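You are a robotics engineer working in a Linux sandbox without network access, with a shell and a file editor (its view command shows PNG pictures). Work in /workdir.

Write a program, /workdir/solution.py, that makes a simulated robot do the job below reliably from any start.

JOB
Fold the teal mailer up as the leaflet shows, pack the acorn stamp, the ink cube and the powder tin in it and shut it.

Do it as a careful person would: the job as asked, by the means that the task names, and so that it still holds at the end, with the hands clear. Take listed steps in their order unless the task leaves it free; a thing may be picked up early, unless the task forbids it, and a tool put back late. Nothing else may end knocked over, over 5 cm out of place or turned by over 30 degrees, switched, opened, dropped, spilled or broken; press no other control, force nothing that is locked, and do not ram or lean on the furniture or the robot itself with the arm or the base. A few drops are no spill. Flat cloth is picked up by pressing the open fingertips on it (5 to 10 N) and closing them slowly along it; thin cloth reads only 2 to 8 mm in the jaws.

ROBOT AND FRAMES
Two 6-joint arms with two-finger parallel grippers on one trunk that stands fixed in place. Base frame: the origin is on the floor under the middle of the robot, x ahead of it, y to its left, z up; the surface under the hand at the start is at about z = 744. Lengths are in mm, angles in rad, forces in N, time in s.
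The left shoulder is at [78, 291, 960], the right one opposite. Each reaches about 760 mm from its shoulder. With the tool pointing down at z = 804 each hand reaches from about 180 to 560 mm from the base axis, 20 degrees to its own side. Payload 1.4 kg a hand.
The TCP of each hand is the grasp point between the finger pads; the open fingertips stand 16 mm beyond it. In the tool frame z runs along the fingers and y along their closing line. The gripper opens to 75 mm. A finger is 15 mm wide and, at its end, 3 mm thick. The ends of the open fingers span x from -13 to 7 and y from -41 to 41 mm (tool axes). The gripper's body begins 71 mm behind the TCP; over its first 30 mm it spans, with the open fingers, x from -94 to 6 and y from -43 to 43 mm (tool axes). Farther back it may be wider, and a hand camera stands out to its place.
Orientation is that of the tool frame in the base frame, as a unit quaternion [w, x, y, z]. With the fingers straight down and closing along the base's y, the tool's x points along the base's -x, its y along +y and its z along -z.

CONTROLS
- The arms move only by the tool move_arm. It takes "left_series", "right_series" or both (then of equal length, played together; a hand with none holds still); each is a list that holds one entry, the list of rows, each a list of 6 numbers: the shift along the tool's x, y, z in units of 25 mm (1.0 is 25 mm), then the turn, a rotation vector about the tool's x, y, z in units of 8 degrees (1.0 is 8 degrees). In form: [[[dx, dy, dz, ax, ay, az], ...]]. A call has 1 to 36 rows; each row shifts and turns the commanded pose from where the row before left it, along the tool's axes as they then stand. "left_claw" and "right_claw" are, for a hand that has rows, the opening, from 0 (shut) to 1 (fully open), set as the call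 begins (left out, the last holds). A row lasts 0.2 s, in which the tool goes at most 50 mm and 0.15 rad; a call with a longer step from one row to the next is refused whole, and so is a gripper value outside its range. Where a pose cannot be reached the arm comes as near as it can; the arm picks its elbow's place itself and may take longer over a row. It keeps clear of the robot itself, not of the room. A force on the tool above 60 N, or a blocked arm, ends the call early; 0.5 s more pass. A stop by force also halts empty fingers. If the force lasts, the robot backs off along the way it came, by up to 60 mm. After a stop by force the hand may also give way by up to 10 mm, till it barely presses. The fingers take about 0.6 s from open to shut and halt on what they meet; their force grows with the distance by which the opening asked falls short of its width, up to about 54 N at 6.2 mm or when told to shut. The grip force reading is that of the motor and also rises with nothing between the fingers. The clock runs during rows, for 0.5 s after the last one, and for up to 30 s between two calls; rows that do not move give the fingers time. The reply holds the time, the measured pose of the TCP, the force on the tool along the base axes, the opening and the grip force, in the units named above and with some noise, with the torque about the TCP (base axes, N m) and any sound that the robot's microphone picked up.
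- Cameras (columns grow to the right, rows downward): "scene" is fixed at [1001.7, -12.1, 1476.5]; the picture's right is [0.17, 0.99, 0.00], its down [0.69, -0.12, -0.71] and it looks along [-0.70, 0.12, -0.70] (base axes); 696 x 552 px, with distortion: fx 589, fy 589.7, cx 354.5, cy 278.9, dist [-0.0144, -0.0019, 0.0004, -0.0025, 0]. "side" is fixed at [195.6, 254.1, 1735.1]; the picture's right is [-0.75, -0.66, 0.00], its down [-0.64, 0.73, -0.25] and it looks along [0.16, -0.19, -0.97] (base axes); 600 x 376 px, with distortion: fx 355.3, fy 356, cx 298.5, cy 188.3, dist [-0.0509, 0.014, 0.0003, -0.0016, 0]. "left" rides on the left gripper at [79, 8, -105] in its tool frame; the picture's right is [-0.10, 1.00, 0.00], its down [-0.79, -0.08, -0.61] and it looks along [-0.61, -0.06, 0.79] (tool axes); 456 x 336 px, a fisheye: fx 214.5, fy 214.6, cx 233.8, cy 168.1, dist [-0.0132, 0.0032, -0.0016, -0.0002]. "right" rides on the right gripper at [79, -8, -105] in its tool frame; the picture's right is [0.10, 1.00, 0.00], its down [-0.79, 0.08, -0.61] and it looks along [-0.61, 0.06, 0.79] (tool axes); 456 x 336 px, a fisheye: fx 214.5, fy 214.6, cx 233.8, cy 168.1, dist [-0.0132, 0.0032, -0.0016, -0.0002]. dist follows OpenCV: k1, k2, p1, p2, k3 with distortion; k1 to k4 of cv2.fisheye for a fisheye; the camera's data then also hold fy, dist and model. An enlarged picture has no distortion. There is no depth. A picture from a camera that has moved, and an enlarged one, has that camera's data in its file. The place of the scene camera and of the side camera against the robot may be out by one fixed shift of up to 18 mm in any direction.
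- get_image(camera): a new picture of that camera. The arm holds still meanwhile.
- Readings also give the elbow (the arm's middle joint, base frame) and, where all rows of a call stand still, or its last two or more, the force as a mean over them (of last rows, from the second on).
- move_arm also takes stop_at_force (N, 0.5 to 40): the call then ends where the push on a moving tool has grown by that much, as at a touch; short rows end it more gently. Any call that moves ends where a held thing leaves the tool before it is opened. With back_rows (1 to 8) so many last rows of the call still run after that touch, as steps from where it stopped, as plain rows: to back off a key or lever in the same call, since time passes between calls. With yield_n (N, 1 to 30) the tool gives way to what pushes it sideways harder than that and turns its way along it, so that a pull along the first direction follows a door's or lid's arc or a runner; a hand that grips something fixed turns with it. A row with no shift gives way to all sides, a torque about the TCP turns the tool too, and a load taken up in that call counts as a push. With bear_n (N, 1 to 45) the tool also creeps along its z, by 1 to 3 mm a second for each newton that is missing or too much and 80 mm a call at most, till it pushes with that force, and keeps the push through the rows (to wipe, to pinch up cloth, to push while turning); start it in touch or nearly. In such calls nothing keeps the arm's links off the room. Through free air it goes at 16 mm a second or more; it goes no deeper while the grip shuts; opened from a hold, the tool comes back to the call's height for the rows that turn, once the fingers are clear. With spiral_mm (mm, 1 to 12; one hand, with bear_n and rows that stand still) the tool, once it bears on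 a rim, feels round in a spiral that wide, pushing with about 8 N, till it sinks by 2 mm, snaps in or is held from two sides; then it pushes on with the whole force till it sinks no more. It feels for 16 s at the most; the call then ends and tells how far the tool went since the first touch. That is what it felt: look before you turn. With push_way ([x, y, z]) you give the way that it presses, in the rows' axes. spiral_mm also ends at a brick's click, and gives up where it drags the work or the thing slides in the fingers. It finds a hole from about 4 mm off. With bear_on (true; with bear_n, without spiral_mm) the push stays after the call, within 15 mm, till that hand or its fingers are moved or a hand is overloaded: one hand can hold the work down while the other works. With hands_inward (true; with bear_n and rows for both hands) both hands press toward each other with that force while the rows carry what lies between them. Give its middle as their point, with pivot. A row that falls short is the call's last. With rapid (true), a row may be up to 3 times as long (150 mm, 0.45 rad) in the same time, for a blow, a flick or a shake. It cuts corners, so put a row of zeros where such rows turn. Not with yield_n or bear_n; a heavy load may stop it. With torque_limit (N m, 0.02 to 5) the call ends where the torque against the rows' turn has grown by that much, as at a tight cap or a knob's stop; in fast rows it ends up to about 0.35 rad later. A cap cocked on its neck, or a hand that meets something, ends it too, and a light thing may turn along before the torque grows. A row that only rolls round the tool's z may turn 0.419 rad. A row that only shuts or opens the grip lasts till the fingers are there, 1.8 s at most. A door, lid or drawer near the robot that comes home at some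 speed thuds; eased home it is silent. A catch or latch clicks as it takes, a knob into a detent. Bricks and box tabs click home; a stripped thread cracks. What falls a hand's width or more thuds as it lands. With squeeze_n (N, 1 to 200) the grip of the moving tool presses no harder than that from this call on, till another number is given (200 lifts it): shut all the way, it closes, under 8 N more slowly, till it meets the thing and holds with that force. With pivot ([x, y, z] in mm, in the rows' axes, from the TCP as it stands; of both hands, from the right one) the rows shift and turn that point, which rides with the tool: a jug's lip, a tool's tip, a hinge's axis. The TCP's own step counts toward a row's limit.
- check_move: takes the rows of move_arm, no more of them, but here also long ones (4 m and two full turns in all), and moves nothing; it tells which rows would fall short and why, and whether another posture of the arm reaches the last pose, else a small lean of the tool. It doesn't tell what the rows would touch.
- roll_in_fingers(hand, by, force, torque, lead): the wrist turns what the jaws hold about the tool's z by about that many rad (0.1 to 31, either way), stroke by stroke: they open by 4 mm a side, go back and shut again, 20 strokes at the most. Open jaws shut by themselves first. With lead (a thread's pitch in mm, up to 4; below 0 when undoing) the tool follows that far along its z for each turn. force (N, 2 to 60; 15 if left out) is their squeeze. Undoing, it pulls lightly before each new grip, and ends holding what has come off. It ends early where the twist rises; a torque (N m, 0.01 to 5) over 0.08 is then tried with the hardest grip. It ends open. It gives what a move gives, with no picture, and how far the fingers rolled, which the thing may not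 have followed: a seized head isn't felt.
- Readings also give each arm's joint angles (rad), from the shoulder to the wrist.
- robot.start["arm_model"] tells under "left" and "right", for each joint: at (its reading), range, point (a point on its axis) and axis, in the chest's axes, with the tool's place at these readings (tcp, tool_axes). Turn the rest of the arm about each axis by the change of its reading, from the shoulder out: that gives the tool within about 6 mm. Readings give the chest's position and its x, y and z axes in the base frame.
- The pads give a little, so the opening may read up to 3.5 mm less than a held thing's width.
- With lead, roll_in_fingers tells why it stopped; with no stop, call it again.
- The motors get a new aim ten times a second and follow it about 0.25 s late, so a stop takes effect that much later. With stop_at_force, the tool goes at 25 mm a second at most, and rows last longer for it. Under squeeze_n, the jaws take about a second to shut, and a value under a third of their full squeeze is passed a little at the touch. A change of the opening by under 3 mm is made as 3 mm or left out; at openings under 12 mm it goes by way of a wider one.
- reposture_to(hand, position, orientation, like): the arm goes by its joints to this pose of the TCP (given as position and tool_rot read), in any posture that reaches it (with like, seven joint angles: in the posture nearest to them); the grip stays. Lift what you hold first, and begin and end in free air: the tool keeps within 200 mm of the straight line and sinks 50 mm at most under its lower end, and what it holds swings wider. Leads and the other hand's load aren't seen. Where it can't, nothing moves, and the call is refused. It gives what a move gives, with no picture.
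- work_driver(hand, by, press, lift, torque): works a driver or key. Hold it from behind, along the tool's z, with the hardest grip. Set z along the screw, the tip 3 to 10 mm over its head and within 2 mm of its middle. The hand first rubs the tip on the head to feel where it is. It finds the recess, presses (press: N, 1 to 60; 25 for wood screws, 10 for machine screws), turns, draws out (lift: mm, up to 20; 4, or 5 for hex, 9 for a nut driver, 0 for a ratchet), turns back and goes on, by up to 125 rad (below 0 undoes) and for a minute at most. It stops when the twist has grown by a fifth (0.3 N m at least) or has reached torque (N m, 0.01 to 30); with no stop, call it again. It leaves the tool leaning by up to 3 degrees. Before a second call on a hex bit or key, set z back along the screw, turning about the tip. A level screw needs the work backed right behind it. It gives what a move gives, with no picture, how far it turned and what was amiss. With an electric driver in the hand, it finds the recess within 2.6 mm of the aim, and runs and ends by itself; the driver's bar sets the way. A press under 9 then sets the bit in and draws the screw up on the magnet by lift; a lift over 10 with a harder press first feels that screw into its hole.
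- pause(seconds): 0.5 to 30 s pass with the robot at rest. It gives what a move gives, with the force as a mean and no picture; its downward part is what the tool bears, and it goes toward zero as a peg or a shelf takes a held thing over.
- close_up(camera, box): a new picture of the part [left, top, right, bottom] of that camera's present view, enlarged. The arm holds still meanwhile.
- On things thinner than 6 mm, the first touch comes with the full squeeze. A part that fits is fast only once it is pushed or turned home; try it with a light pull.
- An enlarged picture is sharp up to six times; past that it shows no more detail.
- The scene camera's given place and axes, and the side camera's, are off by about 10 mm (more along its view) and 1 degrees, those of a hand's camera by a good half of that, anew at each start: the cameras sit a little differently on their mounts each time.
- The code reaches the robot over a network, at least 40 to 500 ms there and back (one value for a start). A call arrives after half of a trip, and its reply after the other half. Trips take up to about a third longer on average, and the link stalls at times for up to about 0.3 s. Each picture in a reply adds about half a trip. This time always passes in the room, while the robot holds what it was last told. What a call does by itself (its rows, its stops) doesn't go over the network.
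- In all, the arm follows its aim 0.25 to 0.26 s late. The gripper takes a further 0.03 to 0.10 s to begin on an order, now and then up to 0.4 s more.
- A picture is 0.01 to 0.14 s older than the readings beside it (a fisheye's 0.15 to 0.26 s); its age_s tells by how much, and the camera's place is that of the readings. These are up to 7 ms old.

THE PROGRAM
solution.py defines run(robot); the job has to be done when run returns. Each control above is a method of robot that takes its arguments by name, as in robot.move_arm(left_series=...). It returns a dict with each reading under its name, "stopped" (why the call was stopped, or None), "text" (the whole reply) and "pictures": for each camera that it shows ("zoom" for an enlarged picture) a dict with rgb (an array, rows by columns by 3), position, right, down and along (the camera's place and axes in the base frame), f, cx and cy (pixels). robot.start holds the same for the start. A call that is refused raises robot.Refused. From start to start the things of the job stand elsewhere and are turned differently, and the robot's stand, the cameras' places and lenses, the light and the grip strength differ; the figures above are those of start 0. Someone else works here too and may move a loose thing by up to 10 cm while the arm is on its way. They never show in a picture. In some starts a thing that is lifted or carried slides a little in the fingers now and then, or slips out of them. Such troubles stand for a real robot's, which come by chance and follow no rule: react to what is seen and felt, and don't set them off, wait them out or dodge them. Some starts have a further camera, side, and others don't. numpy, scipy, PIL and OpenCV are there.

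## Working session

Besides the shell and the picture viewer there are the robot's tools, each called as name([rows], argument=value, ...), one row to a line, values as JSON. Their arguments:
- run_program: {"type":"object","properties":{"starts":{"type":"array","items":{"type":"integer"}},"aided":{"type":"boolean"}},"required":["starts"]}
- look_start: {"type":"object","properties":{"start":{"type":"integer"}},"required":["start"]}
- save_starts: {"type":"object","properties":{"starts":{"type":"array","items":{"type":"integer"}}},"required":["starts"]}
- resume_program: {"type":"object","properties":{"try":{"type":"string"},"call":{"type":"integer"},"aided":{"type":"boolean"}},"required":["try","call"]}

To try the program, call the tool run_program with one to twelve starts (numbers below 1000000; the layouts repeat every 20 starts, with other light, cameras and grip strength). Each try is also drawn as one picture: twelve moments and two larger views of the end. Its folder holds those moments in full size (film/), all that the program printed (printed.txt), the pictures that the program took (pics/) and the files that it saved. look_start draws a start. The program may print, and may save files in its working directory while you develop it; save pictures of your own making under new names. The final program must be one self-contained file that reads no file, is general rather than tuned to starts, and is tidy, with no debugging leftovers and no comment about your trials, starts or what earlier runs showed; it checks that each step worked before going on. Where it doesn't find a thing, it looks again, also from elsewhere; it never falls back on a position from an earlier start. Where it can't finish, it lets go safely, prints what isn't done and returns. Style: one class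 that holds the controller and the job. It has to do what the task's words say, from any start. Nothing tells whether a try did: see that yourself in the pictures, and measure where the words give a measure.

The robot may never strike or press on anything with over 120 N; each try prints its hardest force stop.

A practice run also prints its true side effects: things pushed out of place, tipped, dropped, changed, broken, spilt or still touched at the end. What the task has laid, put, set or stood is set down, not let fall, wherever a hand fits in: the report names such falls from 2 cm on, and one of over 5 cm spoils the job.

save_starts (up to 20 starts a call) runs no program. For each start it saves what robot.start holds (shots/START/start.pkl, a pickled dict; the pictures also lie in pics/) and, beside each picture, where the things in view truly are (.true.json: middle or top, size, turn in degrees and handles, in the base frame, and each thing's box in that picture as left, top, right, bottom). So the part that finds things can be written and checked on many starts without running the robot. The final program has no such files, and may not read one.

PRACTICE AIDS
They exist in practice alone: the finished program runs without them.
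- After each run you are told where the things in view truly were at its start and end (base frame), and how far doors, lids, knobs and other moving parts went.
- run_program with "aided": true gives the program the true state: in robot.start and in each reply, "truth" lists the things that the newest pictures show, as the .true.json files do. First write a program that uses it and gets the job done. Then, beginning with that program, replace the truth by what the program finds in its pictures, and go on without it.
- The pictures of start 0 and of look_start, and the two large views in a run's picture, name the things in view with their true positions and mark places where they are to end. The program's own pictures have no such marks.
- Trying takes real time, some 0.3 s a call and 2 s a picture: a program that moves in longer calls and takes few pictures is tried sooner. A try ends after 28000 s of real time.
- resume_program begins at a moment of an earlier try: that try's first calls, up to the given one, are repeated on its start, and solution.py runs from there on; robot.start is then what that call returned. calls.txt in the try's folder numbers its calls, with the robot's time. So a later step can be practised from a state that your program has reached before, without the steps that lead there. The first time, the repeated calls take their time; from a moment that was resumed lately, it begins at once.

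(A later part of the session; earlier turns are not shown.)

```bash
cd /workdir && wc -l dev/sol.py && grep -n "def " dev/sol.py | head -150 && cat dev/t_tuck.py && cat dev/final dev/devmode
```

```text
1634 dev/sol.py
49:def vec(*values):
53:def unit(v):
57:def sin(degrees):
61:def cos(degrees):
65:def compass(degrees):
69:def rot(vector):
73:def rotvec(matrix):
77:def cross(v):
81:def carry(offset):
88:def facing(along, camera):
95:def leaning(to_x, to_y, camera):
100:def pad(axes, way, claw):
105:def swung(way, angle):
110:def blank():
112:    def whole(half):
137:def rims():
154:def project(camera, points):
170:def shifted(camera, motion):
177:def sample(image, pixels):
182:def distance(mask):
187:def grid(xs, ys, z):
196:    def __init__(self, robot):
229:    def joints(self, hand):
232:    def gap(self, hand):
235:    def load(self, hand):
238:    def read_pose(self, hand):
242:    def links(self, hand, q):
253:    def chain(self, hand, q):
258:    def balls(self, hand, q):
267:    def error_basis(self, hand, tcp, axes, jacobian):
271:    def corrected(self, hand, tcp, axes, jacobian):
275:    def pose(self, hand):
279:    def frame(self):
283:    def tip(self, hand):
288:    def lag(self, hand, aim):
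295:    def aim(self, point, axes, force=ZERO, tip=TIP):
300:    def solve(self, hand, aim):
334:    def route(self, hand, aims, step):
336:        def tilt_and_roll(aim):
356:    def spread_out(self, goals, step):
369:    def take_in(self, reply):
373:    def send(self, poses, options):
388:    def anchor(self, hand):
397:    def move(self, aims, step=30, claws=None, **options):
427:    def go(self, hand, *aims, step=30, claw=None, **options):
430:    def to(self, hand, axes, *points, tip=TIP, **options):
433:    def shift(self, hand, *shifts, **options):
438:    def grip(self, hand, claw, **options):
441:    def park(self, *hands):
446:    def picture(self, hand, box=None):
457:    def finger_hull(self, camera, hand, side, sections):
462:    def find_mount(self, hand):
484:    def develop(self, camera):
513:    def panel_frames(self, folds):
522:    def depth(self, frames, eye, points):
532:    def edges(self, camera, folds):
543:    def seek(self, camera, reach, turn):
558:    def silhouette(self, camera, folds):
566:    def settle(self, camera):
568:        def merit(folds):
580:    def fit(self, camera, doubt, start, windows):
591:        def folds(values):
596:        def pixels(values, flat):
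631:    def loosen(self, shift):
635:    def look(self, hand, slid=2, search=False):
659:    def fold(self, name):
662:    def expect(self, angles, play=6):
667:    def inspect(self, hand, slid=4, views=None):
676:    def calibrate(self, hand):
690:    def find_mailer(self):
706:    def chart(self, cameras):
725:    def laid(self, places, points):
730:    def clearance(self, places, outline):
734:    def place(self):
738:    def cramp(self, places):
743:    def best_place(self, outline, wish, spread):
758:    def survey(self):
768:    def haul(self, hand, goal):
778:    def catch_up(self, hand, allowed=ZERO):
788:    def pushes(self, nook, goal):
808:    def shove(self, nook, hand, stroke, place):
833:    def lay_out(self):
854:    def hold(self, hand, x, y, force, axes):
862:    def hold_floor(self, hand):
867:    def pinch(self, hand, aim):
872:    def unhold(self, hand, height=85):
876:    def lever_up(self, hand, hinge, way, radius, angle, camera, claw, tilt, push, veer=0):
881:        def at(point, force=ZERO, lifted=0):
898:    def sweep(self, hand, axes, tip, hinge, way, radius, start, end, deep=0, push=0, **options):
907:    def bear_down(self, hand, aims, height):
916:    def raise_front(self):
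926:        def wall(floor, slope):
974:    def crease_front(self):
980:        def over(angle, press=0, push=0):
1006:    def raise_back(self):
1018:        def crank(wall, lid, press=0, push=0):
1034:    def fold_ears(self, hand):
1043:        def push(j, angle, clear=4, axes=None):
1051:        def bend(j, start):
1081:    def square_walls(self):
1098:    def raise_side(self, hand):
1109:        def wall(outer, inner, push=0):
1129:    def crease_side(self, hand):
1133:        def at(x, z, inward=0, down=0):
1149:    def gather(self, hand):
1164:    def draw_back_wall(self, hand):
1170:    def roll_side(self, hand):
1197:    def find_block(self, camera, name, xs, ys, ground):
1222:    def find_tin(self, camera, xs, ys, ground):
1236:    def find_thing(self, camera, name, around, reach):
1243:    def scan(self, names):
1258:    def spot(self, names):
1262:    def strain(self, hand, aim):
1274:    def best_grasp(self, name, lean):
1292:    def hover(self, name, wish):
1303:    def pick(self, name, wish):
1326:    def set_down(self, x, axes):
1341:    def pack(self, name):
1357:    def inside(self, point):
1361:    def ready_box(self):
1378:    def take_wall(self):
1388:    def leave_wall(self):
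1393:    def on_lid(self, opening, x, up, inward):
1398:    def lid_pinch(self, *force):
1401:    def lid_clamp(self, opening, claw=0, x=57, inward=0, force=ZERO, up=48):
1405:    def lid_corner(self, opening, lean, push=0):
1409:    def raise_lid(self):
1417:        def hook(opening, x, behind=0, push=0):
1431:    def fold_right_wing(self):
1433:        def sweep(angle, claw, ahead=8, radius=31, push=6):
1452:    def fold_left_wing(self):
1454:        def push(opening, angle, ahead=5, radius=36):
1471:    def bend_flap(self):
1475:        def bend(angle, behind=3, part=1):
1499:    def hand_over(self):
1508:    def square_wing(self):
1510:        def stroke(x, inward):
1522:    def tuck_in(self):
1536:    def watch_corner(self, hand):
1540:    def lower_lid(self):
1551:    def shut_lid(self):
1578:    def let_go(self):
1590:    def attempt(self, step, tries=3):
1604:    def steps(self):
1622:    def run(self):
1633:def run(robot):
"""replica: tuck_in + lower_lid under various frictions / crease strengths. usage: t_tuck.py [v] [first]"""
import sys,os,pickle,io,contextlib,itertools
os.environ['OMP_NUM_THREADS']='1'
import numpy as np,sim,hook,sol
from multiprocessing import Pool
def make(tk,mu):
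    sim.TK=tk;sim.MU=str(mu);r=sim.Sim(374,121,-84);r.shot=lambda *a,**k:0;return r
def pre(tk,mu):
    f=f'/tmp/tuck_{tk}_{mu}.pkl'
    if not os.path.exists(f):
        r=make(tk,mu);k,d=pickle.load(open('/tmp/0_sim_keep/k_374,121,-84_17.pkl','rb'));r.load(k);r.start=r.rep();j=hook.revive(d,r)
        with contextlib.redirect_stdout(io.StringIO()): j.raise_lid();j.fold_right_wing();j.fold_left_wing()
        pickle.dump((r.dump(),j.state()),open(f,'wb'))
    return pickle.load(open(f,'rb'))
def one(c):
    tk,mu,muf,dy,dz=c
    try: k,d=pre(1,.45)
    except sol.Trouble as e: return f'{c} pre {e}'
    r=make(tk,mu);r.load(k);r.start=r.rep();j=hook.revive(d,r)
    for g,n in enumerate(r.gn):
        if n.startswith('Lpad') or n.startswith('Lfin'): r.m.geom_friction[g,0]=muf
    tp=j.true_place
    j.true_place=lambda:tp()+np.r_[j.frame()[1]@(0,dy,dz),0]
    o=io.StringIO();p0=tp();res=''
    look=j.look;log=[]
    def lk(*a,**k):
        log.append('%d/%d'%(j.truth['lid']['now'],j.truth['tuck flap']['now'])+'(%d)'%((tp()-p0)[:3]@j.frame()[1][:,1]));return look(*a,**k)
    j.look=lk
    with contextlib.redirect_stdout(o):
        try:
            if 'first' in sys.argv: j.bend_flap()
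            else:
                j.bend_flap()
                for g,n in enumerate(r.gn):
                    if n.startswith('Lpad'): r.m.geom_friction[g,0]=float(os.environ.get('PAD',.8))
                j.hand_over();j.square_wing();j.tuck_in();j.lower_lid()
        except sol.Trouble as e: res=str(e)
    lk('left')
    return f'{c} '+' '.join(log)+' '+res+('\n'+o.getvalue() if 'v' in sys.argv else '')
if __name__=='__main__':
    C=eval(os.environ.get('C','[(tk,mu,muf,0,0) for muf in (.2,1) for tk in (.7,1,1.35) for mu in (.2,.45)]'))
    with Pool(2) as p:
        for l in p.imap(one,C): print(l,flush=True)
#!/bin/bash
grep -v 'self.debug = ' /workdir/dev/sol.py > /workdir/solution.py
#!/bin/bash
cp /workdir/dev/stub.py /workdir/solution.py
```

```bash
cd /workdir && sed -n 1360,1650p dev/sol.py
```

```text
    def ready_box(self):
        """Draws the box toward the things, as far as there is room, and finds them."""
        self.unhold(LEFT)
        self.park(LEFT)
        self.inspect(RIGHT)
        goal = self.best_place(RIM.clip((-98, -56, 0), (98, 195, 0)) * (1.5, 1, 1), vec(382, 110, -84), vec(15, 40, 8))
        if np.linalg.norm((goal - self.place()) / (15, 35, 8)) > 1:
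            self.take_wall()
            self.haul(RIGHT, goal)
            self.leave_wall()
        if not self.scan(THINGS):
            self.spot((STAMP, TIN))
        near, far = sorted((STAMP, TIN), key=lambda name: np.linalg.norm(self.things[name].foot - self.arms[RIGHT]['point'][0]))
        self.row = [far, CUBE, near]

    # ---- The lid

    def take_wall(self):
        """Pinches the right side wall with the right hand."""
        axes = leaning(0, 28, -Y)
        self.to(RIGHT, axes, (92.4, -45, 100), claw=.5)
        self.look(RIGHT)
        self.to(RIGHT, axes, (92.4, -12, 28), claw=.3)
        self.grip(RIGHT, 0)
        if not 6 < self.gap(RIGHT) < 13:
            raise Trouble("the side wall isn't between the fingers")

    def leave_wall(self):
        self.shift(RIGHT, ZERO, step=12)
        self.grip(RIGHT, .3)
        self.shift(RIGHT, vec(0, -40, 62), vec(100, -33, 72))

    def on_lid(self, opening, x, up, inward):
        """A point `up` from the lid's hinge and `inward` of its face, with the lid open by so many degrees."""
        down, outward = swung(Y, opening)
        return vec(x, 54, 58) - up * down - inward * outward

    def lid_pinch(self, *force):
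        return self.aim(self.on_lid(90, -68, 66, 0), leaning(20, 0, X), vec(*force))

    def lid_clamp(self, opening, claw=0, x=57, inward=0, force=ZERO, up=48):
        axes = facing(swung(Y, opening)[0] * cos(75) - X * sin(75), X)
        return self.aim(self.on_lid(opening, x, up, inward - 37.5 * claw), axes, force)

    def lid_corner(self, opening, lean, push=0):
        return self.aim(self.on_lid(opening, -25, 105, 0) + 31.5 * vec(0, sin(lean), -cos(lean)),
                        leaning(20, lean, -X), vec(0, push, -4))

    def raise_lid(self):
        """Hooks the lid by its left wing, brings it upright and pinches it."""
        self.inspect(RIGHT)
        self.take_wall()
        self.go(RIGHT, self.aims[RIGHT]._replace(force=-25 * Z), step=8)
        self.inspect(LEFT)
        axes, start = leaning(20, 0, X), 180 - self.fold('back') - self.fold('lid')

        def hook(opening, x, behind=0, push=0):
            return self.aim(self.on_lid(opening, x, 90, 0) + vec(0, behind, -20), axes,
                            -push * swung(Y, opening)[1], pad(axes, -Y, .8))

        self.to(LEFT, axes, (-200, 20, 130), claw=.8)
        self.go(LEFT, hook(start, -165, 28), hook(start, -102, 28))
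        self.go(LEFT, *[hook(opening, -102, 0, 2) for opening in np.linspace(start - 5, 90, 4)], step=10)
        self.go(LEFT, hook(90, -68, 0, 2), step=10)
        if not self.pinch(LEFT, self.lid_pinch(0, -2, 0)):
            raise Trouble("the lid isn't between the fingers")
        self.go(LEFT, self.lid_pinch(0, -2, -22), step=8)
        self.expect({'lid': 0})
        self.leave_wall()

    def fold_right_wing(self):
        """Sweeps the wing round and clamps it flat on the lid; that hand then holds the lid."""
        def sweep(angle, claw, ahead=8, radius=31, push=6):
            return self.lid_clamp(90, claw, 84.4 + radius * cos(angle) - ahead * sin(angle),
                                  radius * sin(angle) + ahead * cos(angle), -push * vec(sin(angle), cos(angle), 0))

        self.go(RIGHT, sweep(0, .8, -20, 100, 0), claw=.8)
        self.look(RIGHT)
        self.go(RIGHT, sweep(0, .8, -20, 34, 0))
        for angle, claw in ((0, .8), (20, .8), (45, .8), (70, .8), (90, .8), (120, .8), (145, .6)):
            self.move({RIGHT: [sweep(angle, claw)], LEFT: [self.lid_pinch(2 * sin(angle), 3 * cos(angle) - 2.5, -22)]},
                      10, {RIGHT: claw})
        for claw in (.3, 0, 0):
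            self.go(RIGHT, self.lid_clamp(90, claw, inward=30 * claw), claw=claw)
        if not 4 < self.gap(RIGHT) < 14:
            raise Trouble("the wing isn't clamped on the lid")
        self.move({RIGHT: [self.lid_clamp(90, force=vec(0, -4, -18))], LEFT: [self.lid_pinch(0, 0, 0)]}, 10)
        self.expect({'right wing': 175})
        self.grip(LEFT, .5)
        self.shift(LEFT, vec(-107, 0, 16))

    def fold_left_wing(self):
        """Pushes the wing in, and lowers the lid till the side wall keeps it there."""
        def push(opening, angle, ahead=5, radius=36):
            down, outward = swung(Y, opening)
            along, onward = -X * cos(angle) - outward * sin(angle), X * sin(angle) - outward * cos(angle)
            return self.aim(self.on_lid(opening, -84.4, 58, 0) + radius * along + ahead * onward,
                            facing(down + X, -X), 6 * onward * (ahead > 0))

        self.go(LEFT, push(90, 0, -25, 100), claw=0)
        self.look(LEFT)
        self.go(LEFT, push(90, 0, -25))
        self.go(LEFT, *[push(90, angle) for angle in np.linspace(15, 78, 6)], step=10)
        for opening, press in ((75, 14), (62, 10), (50, 8)):
            force = -2 * swung(Y, opening)[1] - press * Z
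            self.move({LEFT: [push(opening, 78)], RIGHT: [self.lid_clamp(opening, force=force)]}, 10)
        self.expect({'lid': 38, 'left wing': 85})
        self.shift(LEFT, vec(-54, 15, 15))
        self.to(LEFT, leaning(20, 0, -X), (-140, -5, 130), (-140, -5, 200))

    def bend_flap(self):
        """Bends the tuck flap down with one finger; if that slides along the flap instead, it corrects its push."""
        crease, push = self.on_lid(43, -25, 105, 0), 7

        def bend(angle, behind=3, part=1):
            axes, (back, outward) = leaning(20, np.interp(angle, [10, 95], [-17, 8]), -X), swung(Y, 43 - angle)
            force = vec(0, outward[1] * (push if outward[1] > 0 else 1.5), 6)
            return self.aim(crease - 36 * back + behind * outward, axes, -part * force, pad(axes, Y, 1))

        self.go(RIGHT, self.lid_clamp(43, force=vec(0, -1, -8)), step=8)
        self.expect({'lid': 46})
        for _ in range(3):
            self.look(LEFT, 5)
            self.go(LEFT, bend(0, 25, 0), claw=1)
            self.go(LEFT, bend(0, 3, 0), *map(bend, (0, 10, 30, 55)), step=10)
            at_crease = self.tip(LEFT)[1] > crease[1] - 22
            if not at_crease:
                self.go(LEFT, bend(75), bend(95), step=10)
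                self.expect({'tuck': 80}, 16)
                self.look(LEFT, 5)
                if self.fold('tuck') > 50 and self.load(LEFT) < 18:
                    return
            push += 4 if at_crease or self.load(LEFT) > 18 else -4
            self.shift(LEFT, vec(0, -25, 8), vec(0, -30, 75), step=15)
            self.to(LEFT, leaning(20, 0, -X), (-140, -5, 200))
            self.expect({'tuck': 10}, 15)
        raise Trouble("the tuck flap doesn't bend")

    def hand_over(self):
        """Takes the corner of lid and flap between the left hand's fingers, and undoes the clamp."""
        for claw, lean in ((.8, 15), (.7, 19)):
            self.go(LEFT, self.lid_corner(43, lean), claw=claw, step=8)
        self.go(RIGHT, self.lid_clamp(43))
        self.grip(RIGHT, .3)
        self.go(RIGHT, self.lid_clamp(43, x=135), step=12)
        self.expect({'right wing': 104, 'lid': 47, 'tuck': 105})

    def square_wing(self):
        """Strokes the right wing's edge outward with one pad, as the clamp leaves it bent too far in."""
        def stroke(x, inward):
            return self.lid_clamp(90 - self.fold('lid'), 1, x, inward, up=77)

        self.go(RIGHT, stroke(135, 40), stroke(115, 56), claw=1)
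        self.watch_corner(RIGHT)
        self.go(RIGHT, stroke(105, 56), stroke(58, 56), step=12)
        self.go(RIGHT, stroke(58, 45), step=4)
        self.go(RIGHT, stroke(76, 45), step=4)
        self.go(RIGHT, stroke(77, 56), step=4)
        self.go(RIGHT, stroke(135, 54), self.lid_clamp(65, x=195), step=20)
        self.expect({'right wing': 92})

    def tuck_in(self):
        """Backs the box with the right hand, bends the flap under the lid, and lowers it till it is inside."""
        axes = leaning(-40, -25, X)
        self.to(RIGHT, axes, (160, 100, 90), claw=0)
        self.watch_corner(LEFT)
        self.to(RIGHT, axes, (100, 100, 50), (-15, 85, 35))
        self.go(RIGHT, self.aim((-15, 58, 30), axes, -2 * Y), step=8)
        for opening, lean in ((43, 21), (41, 23), (34, 28), (28, 32), (23, 34)):
            self.watch_corner(LEFT)
            self.go(LEFT, self.lid_corner(opening, lean, 2.5), claw=.6, step=8)
            self.expect({'lid': 92 - opening, 'tuck': 110})
        self.watch_corner(LEFT)
        self.to(RIGHT, axes, (-15, 75, 35), (100, 85, 90), (150, 30, 115))

    def watch_corner(self, hand):
        self.play[[NUMBER['lid'], NUMBER['tuck']]] = 6, 12
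        return self.look(hand, 8)

    def lower_lid(self):
        """Takes the lid over with one finger, while the other keeps the box from sliding out from under it."""
        axes = leaning(-58, 30, X)
        tip = pad(axes, -Y, 1)
        self.to(RIGHT, axes, (150, -3, 108), (80, -3, 98), tip=tip, claw=1)
        self.to(RIGHT, axes, (62, 4, 79), tip=tip, step=10)
        self.shift(LEFT, vec(0, -5, 14), step=5, claw=.66)
        self.shift(LEFT, vec(-20, -24, 48), vec(-180, 0, 80))
        self.go(RIGHT, self.aim((62, 2, 66), axes, tip=tip), self.aim((62, 2, 64), axes, -7 * Z, tip), step=6)
        self.to(RIGHT, axes, (62, 2, 68), (80, -3, 100), (140, -5, 130), tip=tip, step=15)

    def shut_lid(self):
        """Gets wings and flap into the box, and holds the lid down till its crease has set and it is seen to stay."""
        if 25 < self.fold('lid') < 66:
            raise Trouble('the lid has sprung half open')
        if self.fold('lid') < 66:
            self.raise_lid()
            self.fold_right_wing()
            self.fold_left_wing()
            self.bend_flap()
            self.hand_over()
            self.square_wing()
            self.tuck_in()
            self.lower_lid()
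        axes = leaning(-20, 8, X)
        for _ in range(3):
            self.to(RIGHT, axes, (0, -40, 110), claw=0)
            self.go(RIGHT, self.aim((0, -42, 64), axes), self.aim((0, -42, 61), axes, -15 * Z), step=6)
            self.robot.pause(seconds=25)
            self.unhold(RIGHT)
            self.expect({'left wing': 90, 'right wing': 95}, 2)
            self.expect({'lid': 75, 'tuck': 80}, 18)
            self.inspect(RIGHT, views=((220, -20, 110), (170, 20, 130), (130, -50, 170)))
            if not 66 < self.fold('lid') < 88.5:
                break
        if self.fold('lid') < 85:
            raise Trouble("the lid doesn't stay shut")

    def let_go(self):
        """Eases the hands off whatever they touch, the harder pressing one last, and parks them."""
        for hand in sorted(HANDS, key=lambda hand: np.linalg.norm(self.aims[hand].force)):
            tcp, axes = self.pose(hand)
            self.aims[hand] = Aim(tcp + axes @ TIP, axes, TIP, ZERO)
            with suppress(Trouble):
                self.grip(hand, min(1, (self.gap(hand) + 10) / 75), step=12, squeeze_n=200)
                back = -70 * axes[:, 2] @ self.frame()[1] * (self.tip(hand)[2] < 170)
                self.shift(hand, back, back + max(0, 150 - self.tip(hand)[2] - back[2]) * Z)
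            with suppress(Trouble):
                self.park(hand)

    def attempt(self, step, tries=3):
        """Takes a step; after a mishap it lets go, looks at the mailer anew and tries again."""
        for number in range(tries):
            try:
                if number and self.room is not None:
                    self.play = 15. * (self.play > 0)
                    self.inspect(LEFT, 15)
                    self.park(LEFT)
                return step()
            except Trouble:
                self.let_go()
                if number == tries - 1:
                    raise

    def steps(self):
        yield 'find the mailer', self.find_mailer
        yield 'lay the mailer out', self.lay_out
        yield 'raise the front wall', self.raise_front
        yield 'raise the back wall', self.raise_back
        yield 'crease the front wall', self.crease_front
        for hand in (RIGHT, LEFT):
            yield f'fold the {hand} ears', partial(self.fold_ears, hand)
        yield 'square the walls', self.square_walls
        for hand in HANDS:
            yield f'raise the {hand} side', partial(self.raise_side, hand)
            yield f'crease the {hand} side', partial(self.crease_side, hand)
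            yield f'roll the {hand} side', partial(self.roll_side, hand)
        yield 'find the things', self.ready_box
        for name in THINGS:
            yield f'pack the {name}', partial(self.pack, name)
        yield 'shut the lid', self.shut_lid

    def run(self):
        todo = dict(self.steps())
        try:
            for name, step in list(todo.items()):
                self.attempt(step)
                del todo[name]
        except Trouble as trouble:
            print(f'Stopped: {trouble}. Not done: {", ".join(todo)}.')
        self.let_go()


def run(robot):
    Job(robot).run()
```

```bash
cd /workdir && sed -n 1,460p dev/sol.py
```

```text
"""Folds the teal mailer, packs the three things in it and shuts it.

Places on the mailer are given in its own frame: origin in the middle of the floor, x to the right,
y toward the lid, z up. Lengths are in mm, forces in N and fold angles in degrees.
"""
import re
from collections import namedtuple
from contextlib import suppress
from functools import partial
from itertools import product

import cv2
import numpy as np
from scipy.optimize import least_squares
from scipy.spatial.transform import Rotation

LEFT, RIGHT = HANDS = ('left', 'right')
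SIDE = {LEFT: -1, RIGHT: 1}
OTHER = {LEFT: RIGHT, RIGHT: LEFT}
X, Y, Z = np.eye(3)
ZERO = np.zeros(3)
JOINTS = [0, 1, 3, 4, 5, 6]
STIFFNESS = np.array([280, 280, 280, 14.5, 12, 8]) * 1e3    # of the joints, N mm per rad
TIP = 16 * Z
# Sections through a finger in the tool frame: z, least x, inner y, outer y.
FINGER = [(16, -7, 0, 2.5), (-11, -30, 0, 7), (-42, -60, 1, 20), (-70, -94, 1, 27)]
ROUNDING = np.array([.6, -.4, 2.4])    # the rounded fingertips lie so much beyond where their outline puts them
# Balls that make up forearm, wrist and hand: how many joints move each, its middle in its link's frame, its radius.
BULK = np.array([(3, x, 0, 59 - .23 * x, 43) for x in (60, 110, 160, 210, 256)]
                + [(4, x, 0, -73, 33) for x in (0, 36, 72)]
                + [(6, -44, 0, z, 32) for z in (-95, -130, -165)] + [(6, 88, 0, -120, 18), (6, 45, 0, -122, 14)]
                + [(6, x, y, -72, 15) for x in (-8, -44, -80) for y in (-30, 30)])
# The estimate holds 18 errors for each arm (joints, tool, base), then the mailer's x, y, z and yaw.
ERRORS = {LEFT: slice(0, 18), RIGHT: slice(18, 36)}
PLACE = slice(36, 40)
CHART = np.arange(130, 860, 2.), np.arange(-300, 600, 2.)    # the x and y of the table that are mapped
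# Where a fingertip can push the flat mailer: x, y, heading, how far off that it may go, and its run-up.
NOOKS = [(0, -106, 90, 55, 16)] + [(k * x, y, 90 + k * heading, *rest) for k in (-1, 1) for x, y, heading, *rest in (
    (70, -116, 0, 20, 10), (148, -61, 45, 65, 16), (148, 61, 135, 65, 16), (108, 118, 107, 75, 28))]

STAMP, CUBE, TIN = THINGS = 'acorn stamp', 'ink cube', 'powder tin'
BLOCKS = {STAMP: ((50, 38, 20), 17), CUBE: ((36, 36, 18), 11)}    # size, and how far down it is warm in colour

Thing = namedtuple('Thing', 'match foot angle sides')
Panel = namedtuple('Panel', 'parent hinge axis outline')
Aim = namedtuple('Aim', 'point axes tip force')


def vec(*values):
    return np.array(values, float)


def unit(v):
    return v / (np.linalg.norm(v, axis=-1, keepdims=True) + 1e-12)


def sin(degrees):
    return np.sin(np.radians(degrees))


def cos(degrees):
    return np.cos(np.radians(degrees))


def compass(degrees):
    return vec(cos(degrees), sin(degrees), 0)


def rot(vector):
    return cv2.Rodrigues(np.asarray(vector, float))[0]


def rotvec(matrix):
    return Rotation.from_matrix(matrix).as_rotvec()


def cross(v):
    return np.array([[0, -v[2], v[1]], [v[2], 0, -v[0]], [-v[1], v[0], 0]])


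def carry(offset):
    """Matrix that carries a small shift and turn over to a point at this offset."""
    matrix = np.eye(6)
    matrix[:3, 3:] = -cross(offset)
    return matrix


def facing(along, camera):
    """Tool axes with the fingers along one direction and the camera on the side of another."""
    z = unit(along)
    y = unit(cross(z) @ camera)
    return np.column_stack([cross(y) @ z, y, z])


def leaning(to_x, to_y, camera):
    """Tool axes with the fingers pointing down and by so many degrees toward x and y."""
    return facing(vec(sin(to_x) / cos(to_x), sin(to_y) / cos(to_y), -1), camera)


def pad(axes, way, claw):
    """The end of the finger that comes last when the open gripper goes this way."""
    return TIP - 37.5 * claw * np.sign(axes[:, 1] @ way) * Y


def swung(way, angle):
    """For a panel whose hinge lies this way from its edge: the way to the hinge, and onward, at this angle."""
    return way * cos(angle) - Z * sin(angle), way * sin(angle) + Z * cos(angle)


def blank():
    """The mailer's panels as they lie flat, parents first, outlines anticlockwise."""
    def whole(half):
        return half + [(-x, y) for x, y in half[::-1]]

    panels = {
        'floor': Panel(None, 54 * Y, -X, whole([(95.7, -54), (95.7, 54)])),
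        'front': Panel('floor', -54 * Y, -X,
                       whole([(4, -101), (9, -105), (11, -111.5), (92.4, -111.5), (92.4, -54)])),
        'back': Panel(None, 54 * Y, X, whole([(92.4, 54), (92.4, 112)])),
        'lid': Panel('back', 112 * Y, X, whole([(84.4, 112), (84.4, 217)])),
        'tuck': Panel('lid', 217 * Y, X, whole([(80.5, 217), (80.5, 248), (77.6, 259), (69.5, 267), (58.5, 270)])),
    }
    ear = [(92.4, 57.7), (143, 60), (143, 94), (118, 108), (92.4, 110)]
    for hand, k in SIDE.items():
        for name, parent, outline in (
                ('wing', 'lid', [(84.4, 114), (100, 119), (120, 136), (134, 160), (134, 194), (84.4, 210)]),
                ('front ear', 'front', [(x, -y) for x, y in ear[::-1]]),
                ('back ear', 'back', ear),
                ('outer', 'floor', [(95.7, -55.5), (154, -55.5), (154, 55.5), (95.7, 55.5)]),
                ('top', hand + ' outer', [(154, -51), (160.6, -51), (160.6, 51), (154, 51)]),
                ('inner', hand + ' top', [(160.6, -51), (218, -48.5), (218, 48.5), (160.6, 51)])):
            panels[f'{hand} {name}'] = Panel(parent, k * outline[0][0] * X, -k * Y,
                                             [(k * x, y) for x, y in outline][::k])
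    return panels


def rims():
    """Points along all panel edges: their panel's number, their place and the way out."""
    rows = []
    for number, panel in enumerate(PANELS.values()):
        corners = np.array(panel.outline, float)
        for start, edge in zip(corners, np.roll(corners, -1, 0) - corners):
            count, along = max(1, round(np.linalg.norm(edge) / 5)), unit(edge)
            rows += [(number, *(start + edge * (i + .5) / count), 0, along[1], -along[0], 0) for i in range(count)]
    rows = np.array(rows)
    return rows[:, 0].astype(int), rows[:, 1:4], rows[:, 4:]


PANELS = blank()
NUMBER = {name: i for i, name in enumerate(PANELS)}
RIM_PANEL, RIM, RIM_OUT = rims()


def project(camera, points):
    """Pixels at which a camera sees points of the base frame."""
    points = points - camera['position']
    x, y, z = (points @ camera[axis] for axis in ('right', 'down', 'along'))
    d = camera.get('dist', np.zeros(5))
    if camera.get('model') == 'fisheye':
        r = np.hypot(x, y) + 1e-9
        t = np.minimum(np.arctan2(r, z), 1.7)
        scale = t * np.polyval([d[3], d[2], d[1], d[0], 1], t * t) / r
    else:
        z = np.maximum(z, 1)
        scale = np.polyval([d[1], d[0], 1], np.minimum((x * x + y * y) / (z * z), 1.5)) / z
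    return np.stack([camera['f'] * x * scale + camera['cx'],
                     camera.get('fy', camera['f']) * y * scale + camera['cy']], -1)


def shifted(camera, motion):
    """The camera after a shift and a turn about its own place."""
    turn = rot(motion[3:6])
    return dict(camera, position=camera['position'] + motion[:3],
                **{axis: turn @ camera[axis] for axis in ('right', 'down', 'along')})


def sample(image, pixels):
    """Values of an image at a table of pixels; NaN outside it."""
    return cv2.remap(image, pixels.astype('f4'), None, cv2.INTER_LINEAR, borderValue=(np.nan,) * 3)


def distance(mask):
    """How many pixels each pixel lies from the mask."""
    return cv2.distanceTransform((~mask).astype('u1'), cv2.DIST_L2, 5).clip(0, 1e4)


def grid(xs, ys, z):
    return np.stack(np.broadcast_arrays(xs[:, None], ys[None], float(z)), -1)


class Trouble(Exception):
    """A step didn't work."""


class Job:
    def __init__(self, robot):
        self.robot = robot
        self.readings = robot.start
        self.arms = {}
        for hand in HANDS:
            model, chest = robot.start['arm_model'][hand], robot.start['chest position']
            arm = {key: np.array(model[key], float)[JOINTS] for key in ('at', 'range', 'point', 'axis')}
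            arm.update(point=arm['point'] + chest, axis=unit(arm['axis']), tcp=np.add(model['tcp'], chest),
                       axes=rot(rotvec(np.transpose(model['tool_axes']))))
            arm['range'] += [.03, -.03]
            arm['range'][2, 0] = .6
            self.arms[hand] = arm
        self.estimate = np.r_[np.zeros(36), 380, 170, 742, -np.pi / 2]
        spread = np.r_[np.radians([1, 1, 2, 3, 3, 3]), [3] * 3, [.015] * 3, [6] * 3, [.015] * 3]
        self.doubt = np.diag(np.r_[spread, spread, 30, 30, 12, .1] ** 2)
        self.folds, self.play = np.zeros(len(PANELS)), np.zeros(len(PANELS))
        self.mount = {hand: np.zeros(6) for hand in HANDS}
        self.table_hue = {}
        self.labels = np.full((1200, 1200), 255, 'u1')
        for number, panel in enumerate(PANELS.values()):
            cv2.fillPoly(self.labels, [np.round(np.array(panel.outline) * 2 + 600).astype('i4')], number)
        self.command = {hand: self.read_pose(hand) for hand in HANDS}
        self.posture = {hand: self.joints(hand) for hand in HANDS}
        self.wound = dict(self.posture)
        self.aims = {hand: Aim(*self.read_pose(hand), ZERO, ZERO) for hand in HANDS}
        self.claw = {hand: 1. for hand in HANDS}
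        self.adrift = set()
        self.clicks, self.margin = 0, 0
        self.room, self.plate = None, 158
        self.things, self.row, self.lengths = {}, list(THINGS), dict.fromkeys(THINGS, 46)

    # ---- Where the arms are

    def joints(self, hand):
        return np.array(self.readings[hand + '_joint angles'])[JOINTS]

    def gap(self, hand):
        return self.readings[hand + '_finger_gap']

    def load(self, hand):
        return np.linalg.norm(self.readings[hand + '_force'])

    def read_pose(self, hand):
        return (np.array(self.readings[hand + '_position'], float),
                Rotation.from_quat(np.roll(self.readings[hand + '_tool_rot'], -1)).as_matrix())

    def links(self, hand, q):
        """A point on each joint's axis, these axes, the TCP and the tool's axes, as the motors would read them."""
        arm = self.arms[hand]
        turn, shift, points, axes = np.eye(3), ZERO, [], []
        for point, axis, angle in zip(arm['point'], arm['axis'], q - arm['at']):
            points.append(turn @ point + shift)
            axes.append(turn @ axis)
            turn = turn @ rot(axis * angle)
            shift = points[-1] - turn @ point
        return np.array(points), np.array(axes), turn @ arm['tcp'] + shift, turn @ arm['axes']

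    def chain(self, hand, q):
        """TCP, tool axes and Jacobian at these joint angles."""
        points, axes, tcp, tool = self.links(hand, q)
        return tcp, tool, np.hstack([np.cross(axes, tcp - points), axes]).T

    def balls(self, hand, q):
        """The middles of an arm's balls, and how each joint moves them."""
        points, axes, tcp, tool = self.links(hand, q)
        frames = {count: (points[count - 1], np.column_stack([x, axes[1], cross(x) @ axes[1]]))
                  for count, x in ((3, unit(points[3] - points[2])), (4, axes[4]))}
        frames[6] = tcp, tool
        middles = np.vstack([origin + BULK[BULK[:, 0] == count, 1:4] @ turn.T for count, (origin, turn) in frames.items()])
        return middles, np.cross(axes, middles[:, None] - points) * (np.arange(6) < BULK[:, :1])[..., None]

    def error_basis(self, hand, tcp, axes, jacobian):
        """How each of an arm's errors shifts and turns its tool."""
        return np.hstack([jacobian, np.kron(np.eye(2), axes), carry(tcp - self.arms[hand]['point'][0])])

    def corrected(self, hand, tcp, axes, jacobian):
        error = self.error_basis(hand, tcp, axes, jacobian) @ self.estimate[ERRORS[hand]]
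        return tcp + error[:3], rot(error[3:]) @ axes

    def pose(self, hand):
        """Where the tool truly is."""
        return self.corrected(hand, *self.read_pose(hand), self.chain(hand, self.joints(hand))[2])

    def frame(self):
        place = self.estimate[PLACE]
        return place[:3].copy(), rot(place[3] * Z)

    def tip(self, hand):
        """Where the point of the tool that was last aimed has got to, in the mailer's frame."""
        (tcp, axes), (origin, turn) = self.pose(hand), self.frame()
        return (tcp + axes @ self.aims[hand].tip - origin) @ turn

    def lag(self, hand, aim):
        """What is missing from there to an aim, in the base frame."""
        origin, turn = self.frame()
        return aim.point - origin - turn @ self.tip(hand)

    # ---- Moving

    def aim(self, point, axes, force=ZERO, tip=TIP):
        """An aim in the mailer's frame: the tool's point `tip` is at `point` and pushes with `force`."""
        origin, turn = self.frame()
        return Aim(origin + turn @ point, turn @ axes, tip, turn @ force)

    def solve(self, hand, aim):
        """The pose to command for an aim, so that the soft joints give its force.

        The point is met; the tool's lean gives way to the joints' ends, the other arm, the base plate and the table.
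        """
        q, (low, high), margin = self.posture[hand], self.arms[hand]['range'].T, self.margin
        things = np.reshape([thing.foot for thing in self.things.values()], (-1, 3))
        others = np.vstack([self.balls(OTHER[hand], self.wound[OTHER[hand]])[0], self.arms[hand]['point'][1]])
        berths = np.r_[BULK[:, 4] + 26 + margin, 75 + margin, [42] * len(things), 35 + margin, 112]
        for _ in range(25):
            read = self.chain(hand, q)
            tcp, axes = self.corrected(hand, *read)
            jacobian = carry(axes @ aim.tip) @ read[2]
            twist = aim.force @ jacobian[:3] / STIFFNESS
            wound = q + twist / max(1, abs(twist).max() / .31)
            over = wound - np.clip(wound, low + .02 + margin / 200, high - .02 - margin / 200)
            middles, levers = self.balls(hand, wound)
            off_plate = np.maximum(middles - (140, 0, 850), 1) * (1, 0, 1)
            unwound = (middles + (q - wound) @ levers)[:, None]
            away = np.hstack([middles[:, None] - others, unwound - things, off_plate[:, None],
                              (unwound - self.frame()[0] + 100) * Z])
            short = BULK[:, 4:] + berths - np.linalg.norm(away, axis=2)
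            near = np.nonzero(short > 0)
            rows = [jacobian[:3], 20 * jacobian[3:], 300 * np.diag(over != 0), 3 * np.eye(6),
                    np.einsum('nk,njk->nj', unit(away[near]), levers[near[0]])]
            misses = [aim.point - tcp - axes @ aim.tip, 20 * rotvec(aim.axes @ axes.T), -300 * over, np.zeros(6),
                      short[near]]
            step = np.linalg.lstsq(np.vstack(rows), np.concatenate(misses), rcond=None)[0]
            q = q + step * min(1, .2 / (abs(step).max() + 1e-9))
            if abs(step).max() < 1e-3:
                break
        self.posture[hand], self.wound[hand] = q, np.clip(wound, low, high)
        return self.links(hand, self.wound[hand])[2:]

    def route(self, hand, aims, step):
        """Aims in small steps on the way through these; the roll takes the way that the wrist allows."""
        def tilt_and_roll(aim):
            tilt = cross(-Z) @ aim.axes[:, 2]
            tilt = unit(tilt) * np.arctan2(np.linalg.norm(tilt), -aim.axes[2, 2])
            camera, home = rot(-tilt) @ aim.axes[:, 0], self.arms[hand]['point'][0] - aim.point
            easy = np.arctan2(-home[1], -home[0]) + np.pi
            return np.r_[tilt[:2], easy + (np.arctan2(camera[1], camera[0]) - easy + np.pi) % (2 * np.pi) - np.pi]

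        steps = []
        for goal in aims:
            start = self.aims[hand]
            a, b = tilt_and_roll(start), tilt_and_roll(goal)
            length = np.linalg.norm(goal.point - start.point)
            count = 1 + int(max(length / step, np.linalg.norm(b - a) / .115))
            for t in np.arange(1, count + 1) / count:
                turn = a + (b - a) * t
                between = Aim(*(u + (v - u) * t for u, v in zip(start, goal)))
                steps.append(between._replace(axes=rot([*turn[:2], 0]) @ rot(turn[2] * Z) @ np.diag([1., -1, -1])))
            self.aims[hand] = goal
        return steps

    def spread_out(self, goals, step):
        """Puts poses between these, so that no row is too long. Gives each with the number of the goal it leads to."""
        poses, last = [], self.command
        for number, goal in enumerate(goals):
            ways = {hand: (p - last[hand][0], rotvec(r @ last[hand][1].T)) for hand, (p, r) in goal.items()}
            count = 1 + int(max(max(np.linalg.norm(shift) / (1.4 * step), np.linalg.norm(turn) / .14)
                                for shift, turn in ways.values()))
            for t in np.arange(1, count + 1) / count:
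                poses.append((number, {hand: (last[hand][0] + shift * t, rot(turn * t) @ last[hand][1])
                                       for hand, (shift, turn) in ways.items()}))
            last = goal
        return poses

    def take_in(self, reply):
        self.readings = reply
        self.clicks += ''.join(re.findall('heard:.*', reply['text'])).count('click')

    def send(self, poses, options):
        arguments = dict(options)
        for hand in poses[0]:
            rows = []
            for pose in poses:
                (p, r), (p1, r1) = self.command[hand], pose[hand]
                rows.append(np.r_[(p1 - p) @ r / 25, np.degrees(rotvec(r.T @ r1)) / 8].tolist())
                self.command[hand] = pose[hand]
            arguments.update({hand + '_series': [rows], hand + '_claw': float(self.claw[hand])})
        try:
            self.take_in(self.robot.move_arm(**arguments))
        except self.robot.Refused as refusal:
            return f'refused: {refusal}'
        return self.readings['stopped'] or ''.join(re.findall(r'\w+ hand out of reach.*', self.readings['text']))

    def anchor(self, hand):
        """Commands a hand to where it is, since rows count from a command that a stop leaves unknown."""
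        self.command[hand], self.posture[hand] = self.read_pose(hand), self.joints(hand)
        position, orientation, like = (list(self.readings[hand + key]) for key in ('_position', '_tool_rot', '_joint angles'))
        self.adrift.add(hand)
        with suppress(self.robot.Refused):
            self.take_in(self.robot.reposture_to(hand=hand, position=position, orientation=orientation, like=like))
            self.adrift.remove(hand)

    def move(self, aims, step=30, claws=None, **options):
        """Takes each hand of `aims` through its list, at about `step` mm a row.

        Where an arm falls short, it goes on with wider margins. Where card leaves the fingers, or a jolt goes
        through the hand that holds the mailer down, it just goes on.
        """
        self.claw.update(claws or {})
        for hand in self.adrift & set(aims):
            if not self.aims[hand].force.any():
                self.anchor(hand)
        routes = {hand: self.route(hand, aims[hand], step) for hand in aims}
        rest, kept, self.margin = range(max(map(len, routes.values()))), {}, max(0, self.margin - 2)
        for number in range(8):
            todo = self.spread_out([kept | {hand: self.solve(hand, route[min(i, len(route) - 1)])
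                                            for hand, route in routes.items()} for i in rest], step)
            while todo and not (stop := self.send([pose for _, pose in todo[:36]], options)):
                del todo[:36]
            if not todo:
                return
            rest = rest[todo[min(int(re.search(r'[1-9]\d*|$', stop).group() or 1), len(todo)) - 1][0]:]
            if self.readings['stopped']:
                kept, options = dict(self.command), {}
            for hand in HANDS if self.readings['stopped'] else aims:
                self.anchor(hand)
            self.margin = min(22, self.margin + 5 * ('out of reach' in stop))
            jolt = number == 0 and any(f'({hand} hand): the force' in stop for hand in HANDS if hand not in aims)
            if not (jolt or re.search('held thing|out of reach', stop)):
                break
        raise Trouble(stop)

    def go(self, hand, *aims, step=30, claw=None, **options):
        self.move({hand: aims}, step, None if claw is None else {hand: claw}, **options)

    def to(self, hand, axes, *points, tip=TIP, **options):
        self.go(hand, *[self.aim(point, axes, tip=tip) for point in points], **options)

    def shift(self, hand, *shifts, **options):
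        """Stops pushing and goes to these offsets from the last aim."""
        aim, turn = self.aims[hand], self.frame()[1]
        self.go(hand, *[aim._replace(point=aim.point + turn @ shift, force=ZERO) for shift in shifts], **options)

    def grip(self, hand, claw, **options):
        self.go(hand, *[self.aims[hand]] * 3, claw=claw, **options)

    def park(self, *hands):
        self.move({hand: [Aim(vec(300, 50 - 350 * SIDE[hand], 934), leaning(0, 0, -X), TIP, ZERO)] for hand in hands})

    # ---- Seeing the mailer

    def picture(self, hand, box=None):
        """A new picture of a hand's camera, whose place is corrected for its mount and for the arm's errors."""
        if box is None:
            camera = self.robot.get_image(camera=hand)['pictures'][hand]
        else:
            camera = self.robot.close_up(camera=hand, box=box)['pictures']['zoom']
        (read, read_axes), (tcp, axes) = self.read_pose(hand), self.pose(hand)
        camera = shifted(dict(camera, name=hand), np.kron(np.eye(2), read_axes) @ self.mount[hand])
        place = tcp + axes @ read_axes.T @ (camera['position'] - read)
        return shifted(camera, np.r_[place - camera['position'], rotvec(axes @ read_axes.T)])

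    def finger_hull(self, camera, hand, side, sections):
        tcp, axes = self.pose(hand)
        corners = [(x, side * (y + self.gap(hand) / 2), z) for z, least, *ys in sections for x in (least, 6.7) for y in ys]
        return cv2.convexHull(np.round(16 * project(camera, tcp + corners @ axes.T)).astype('i4'))
```

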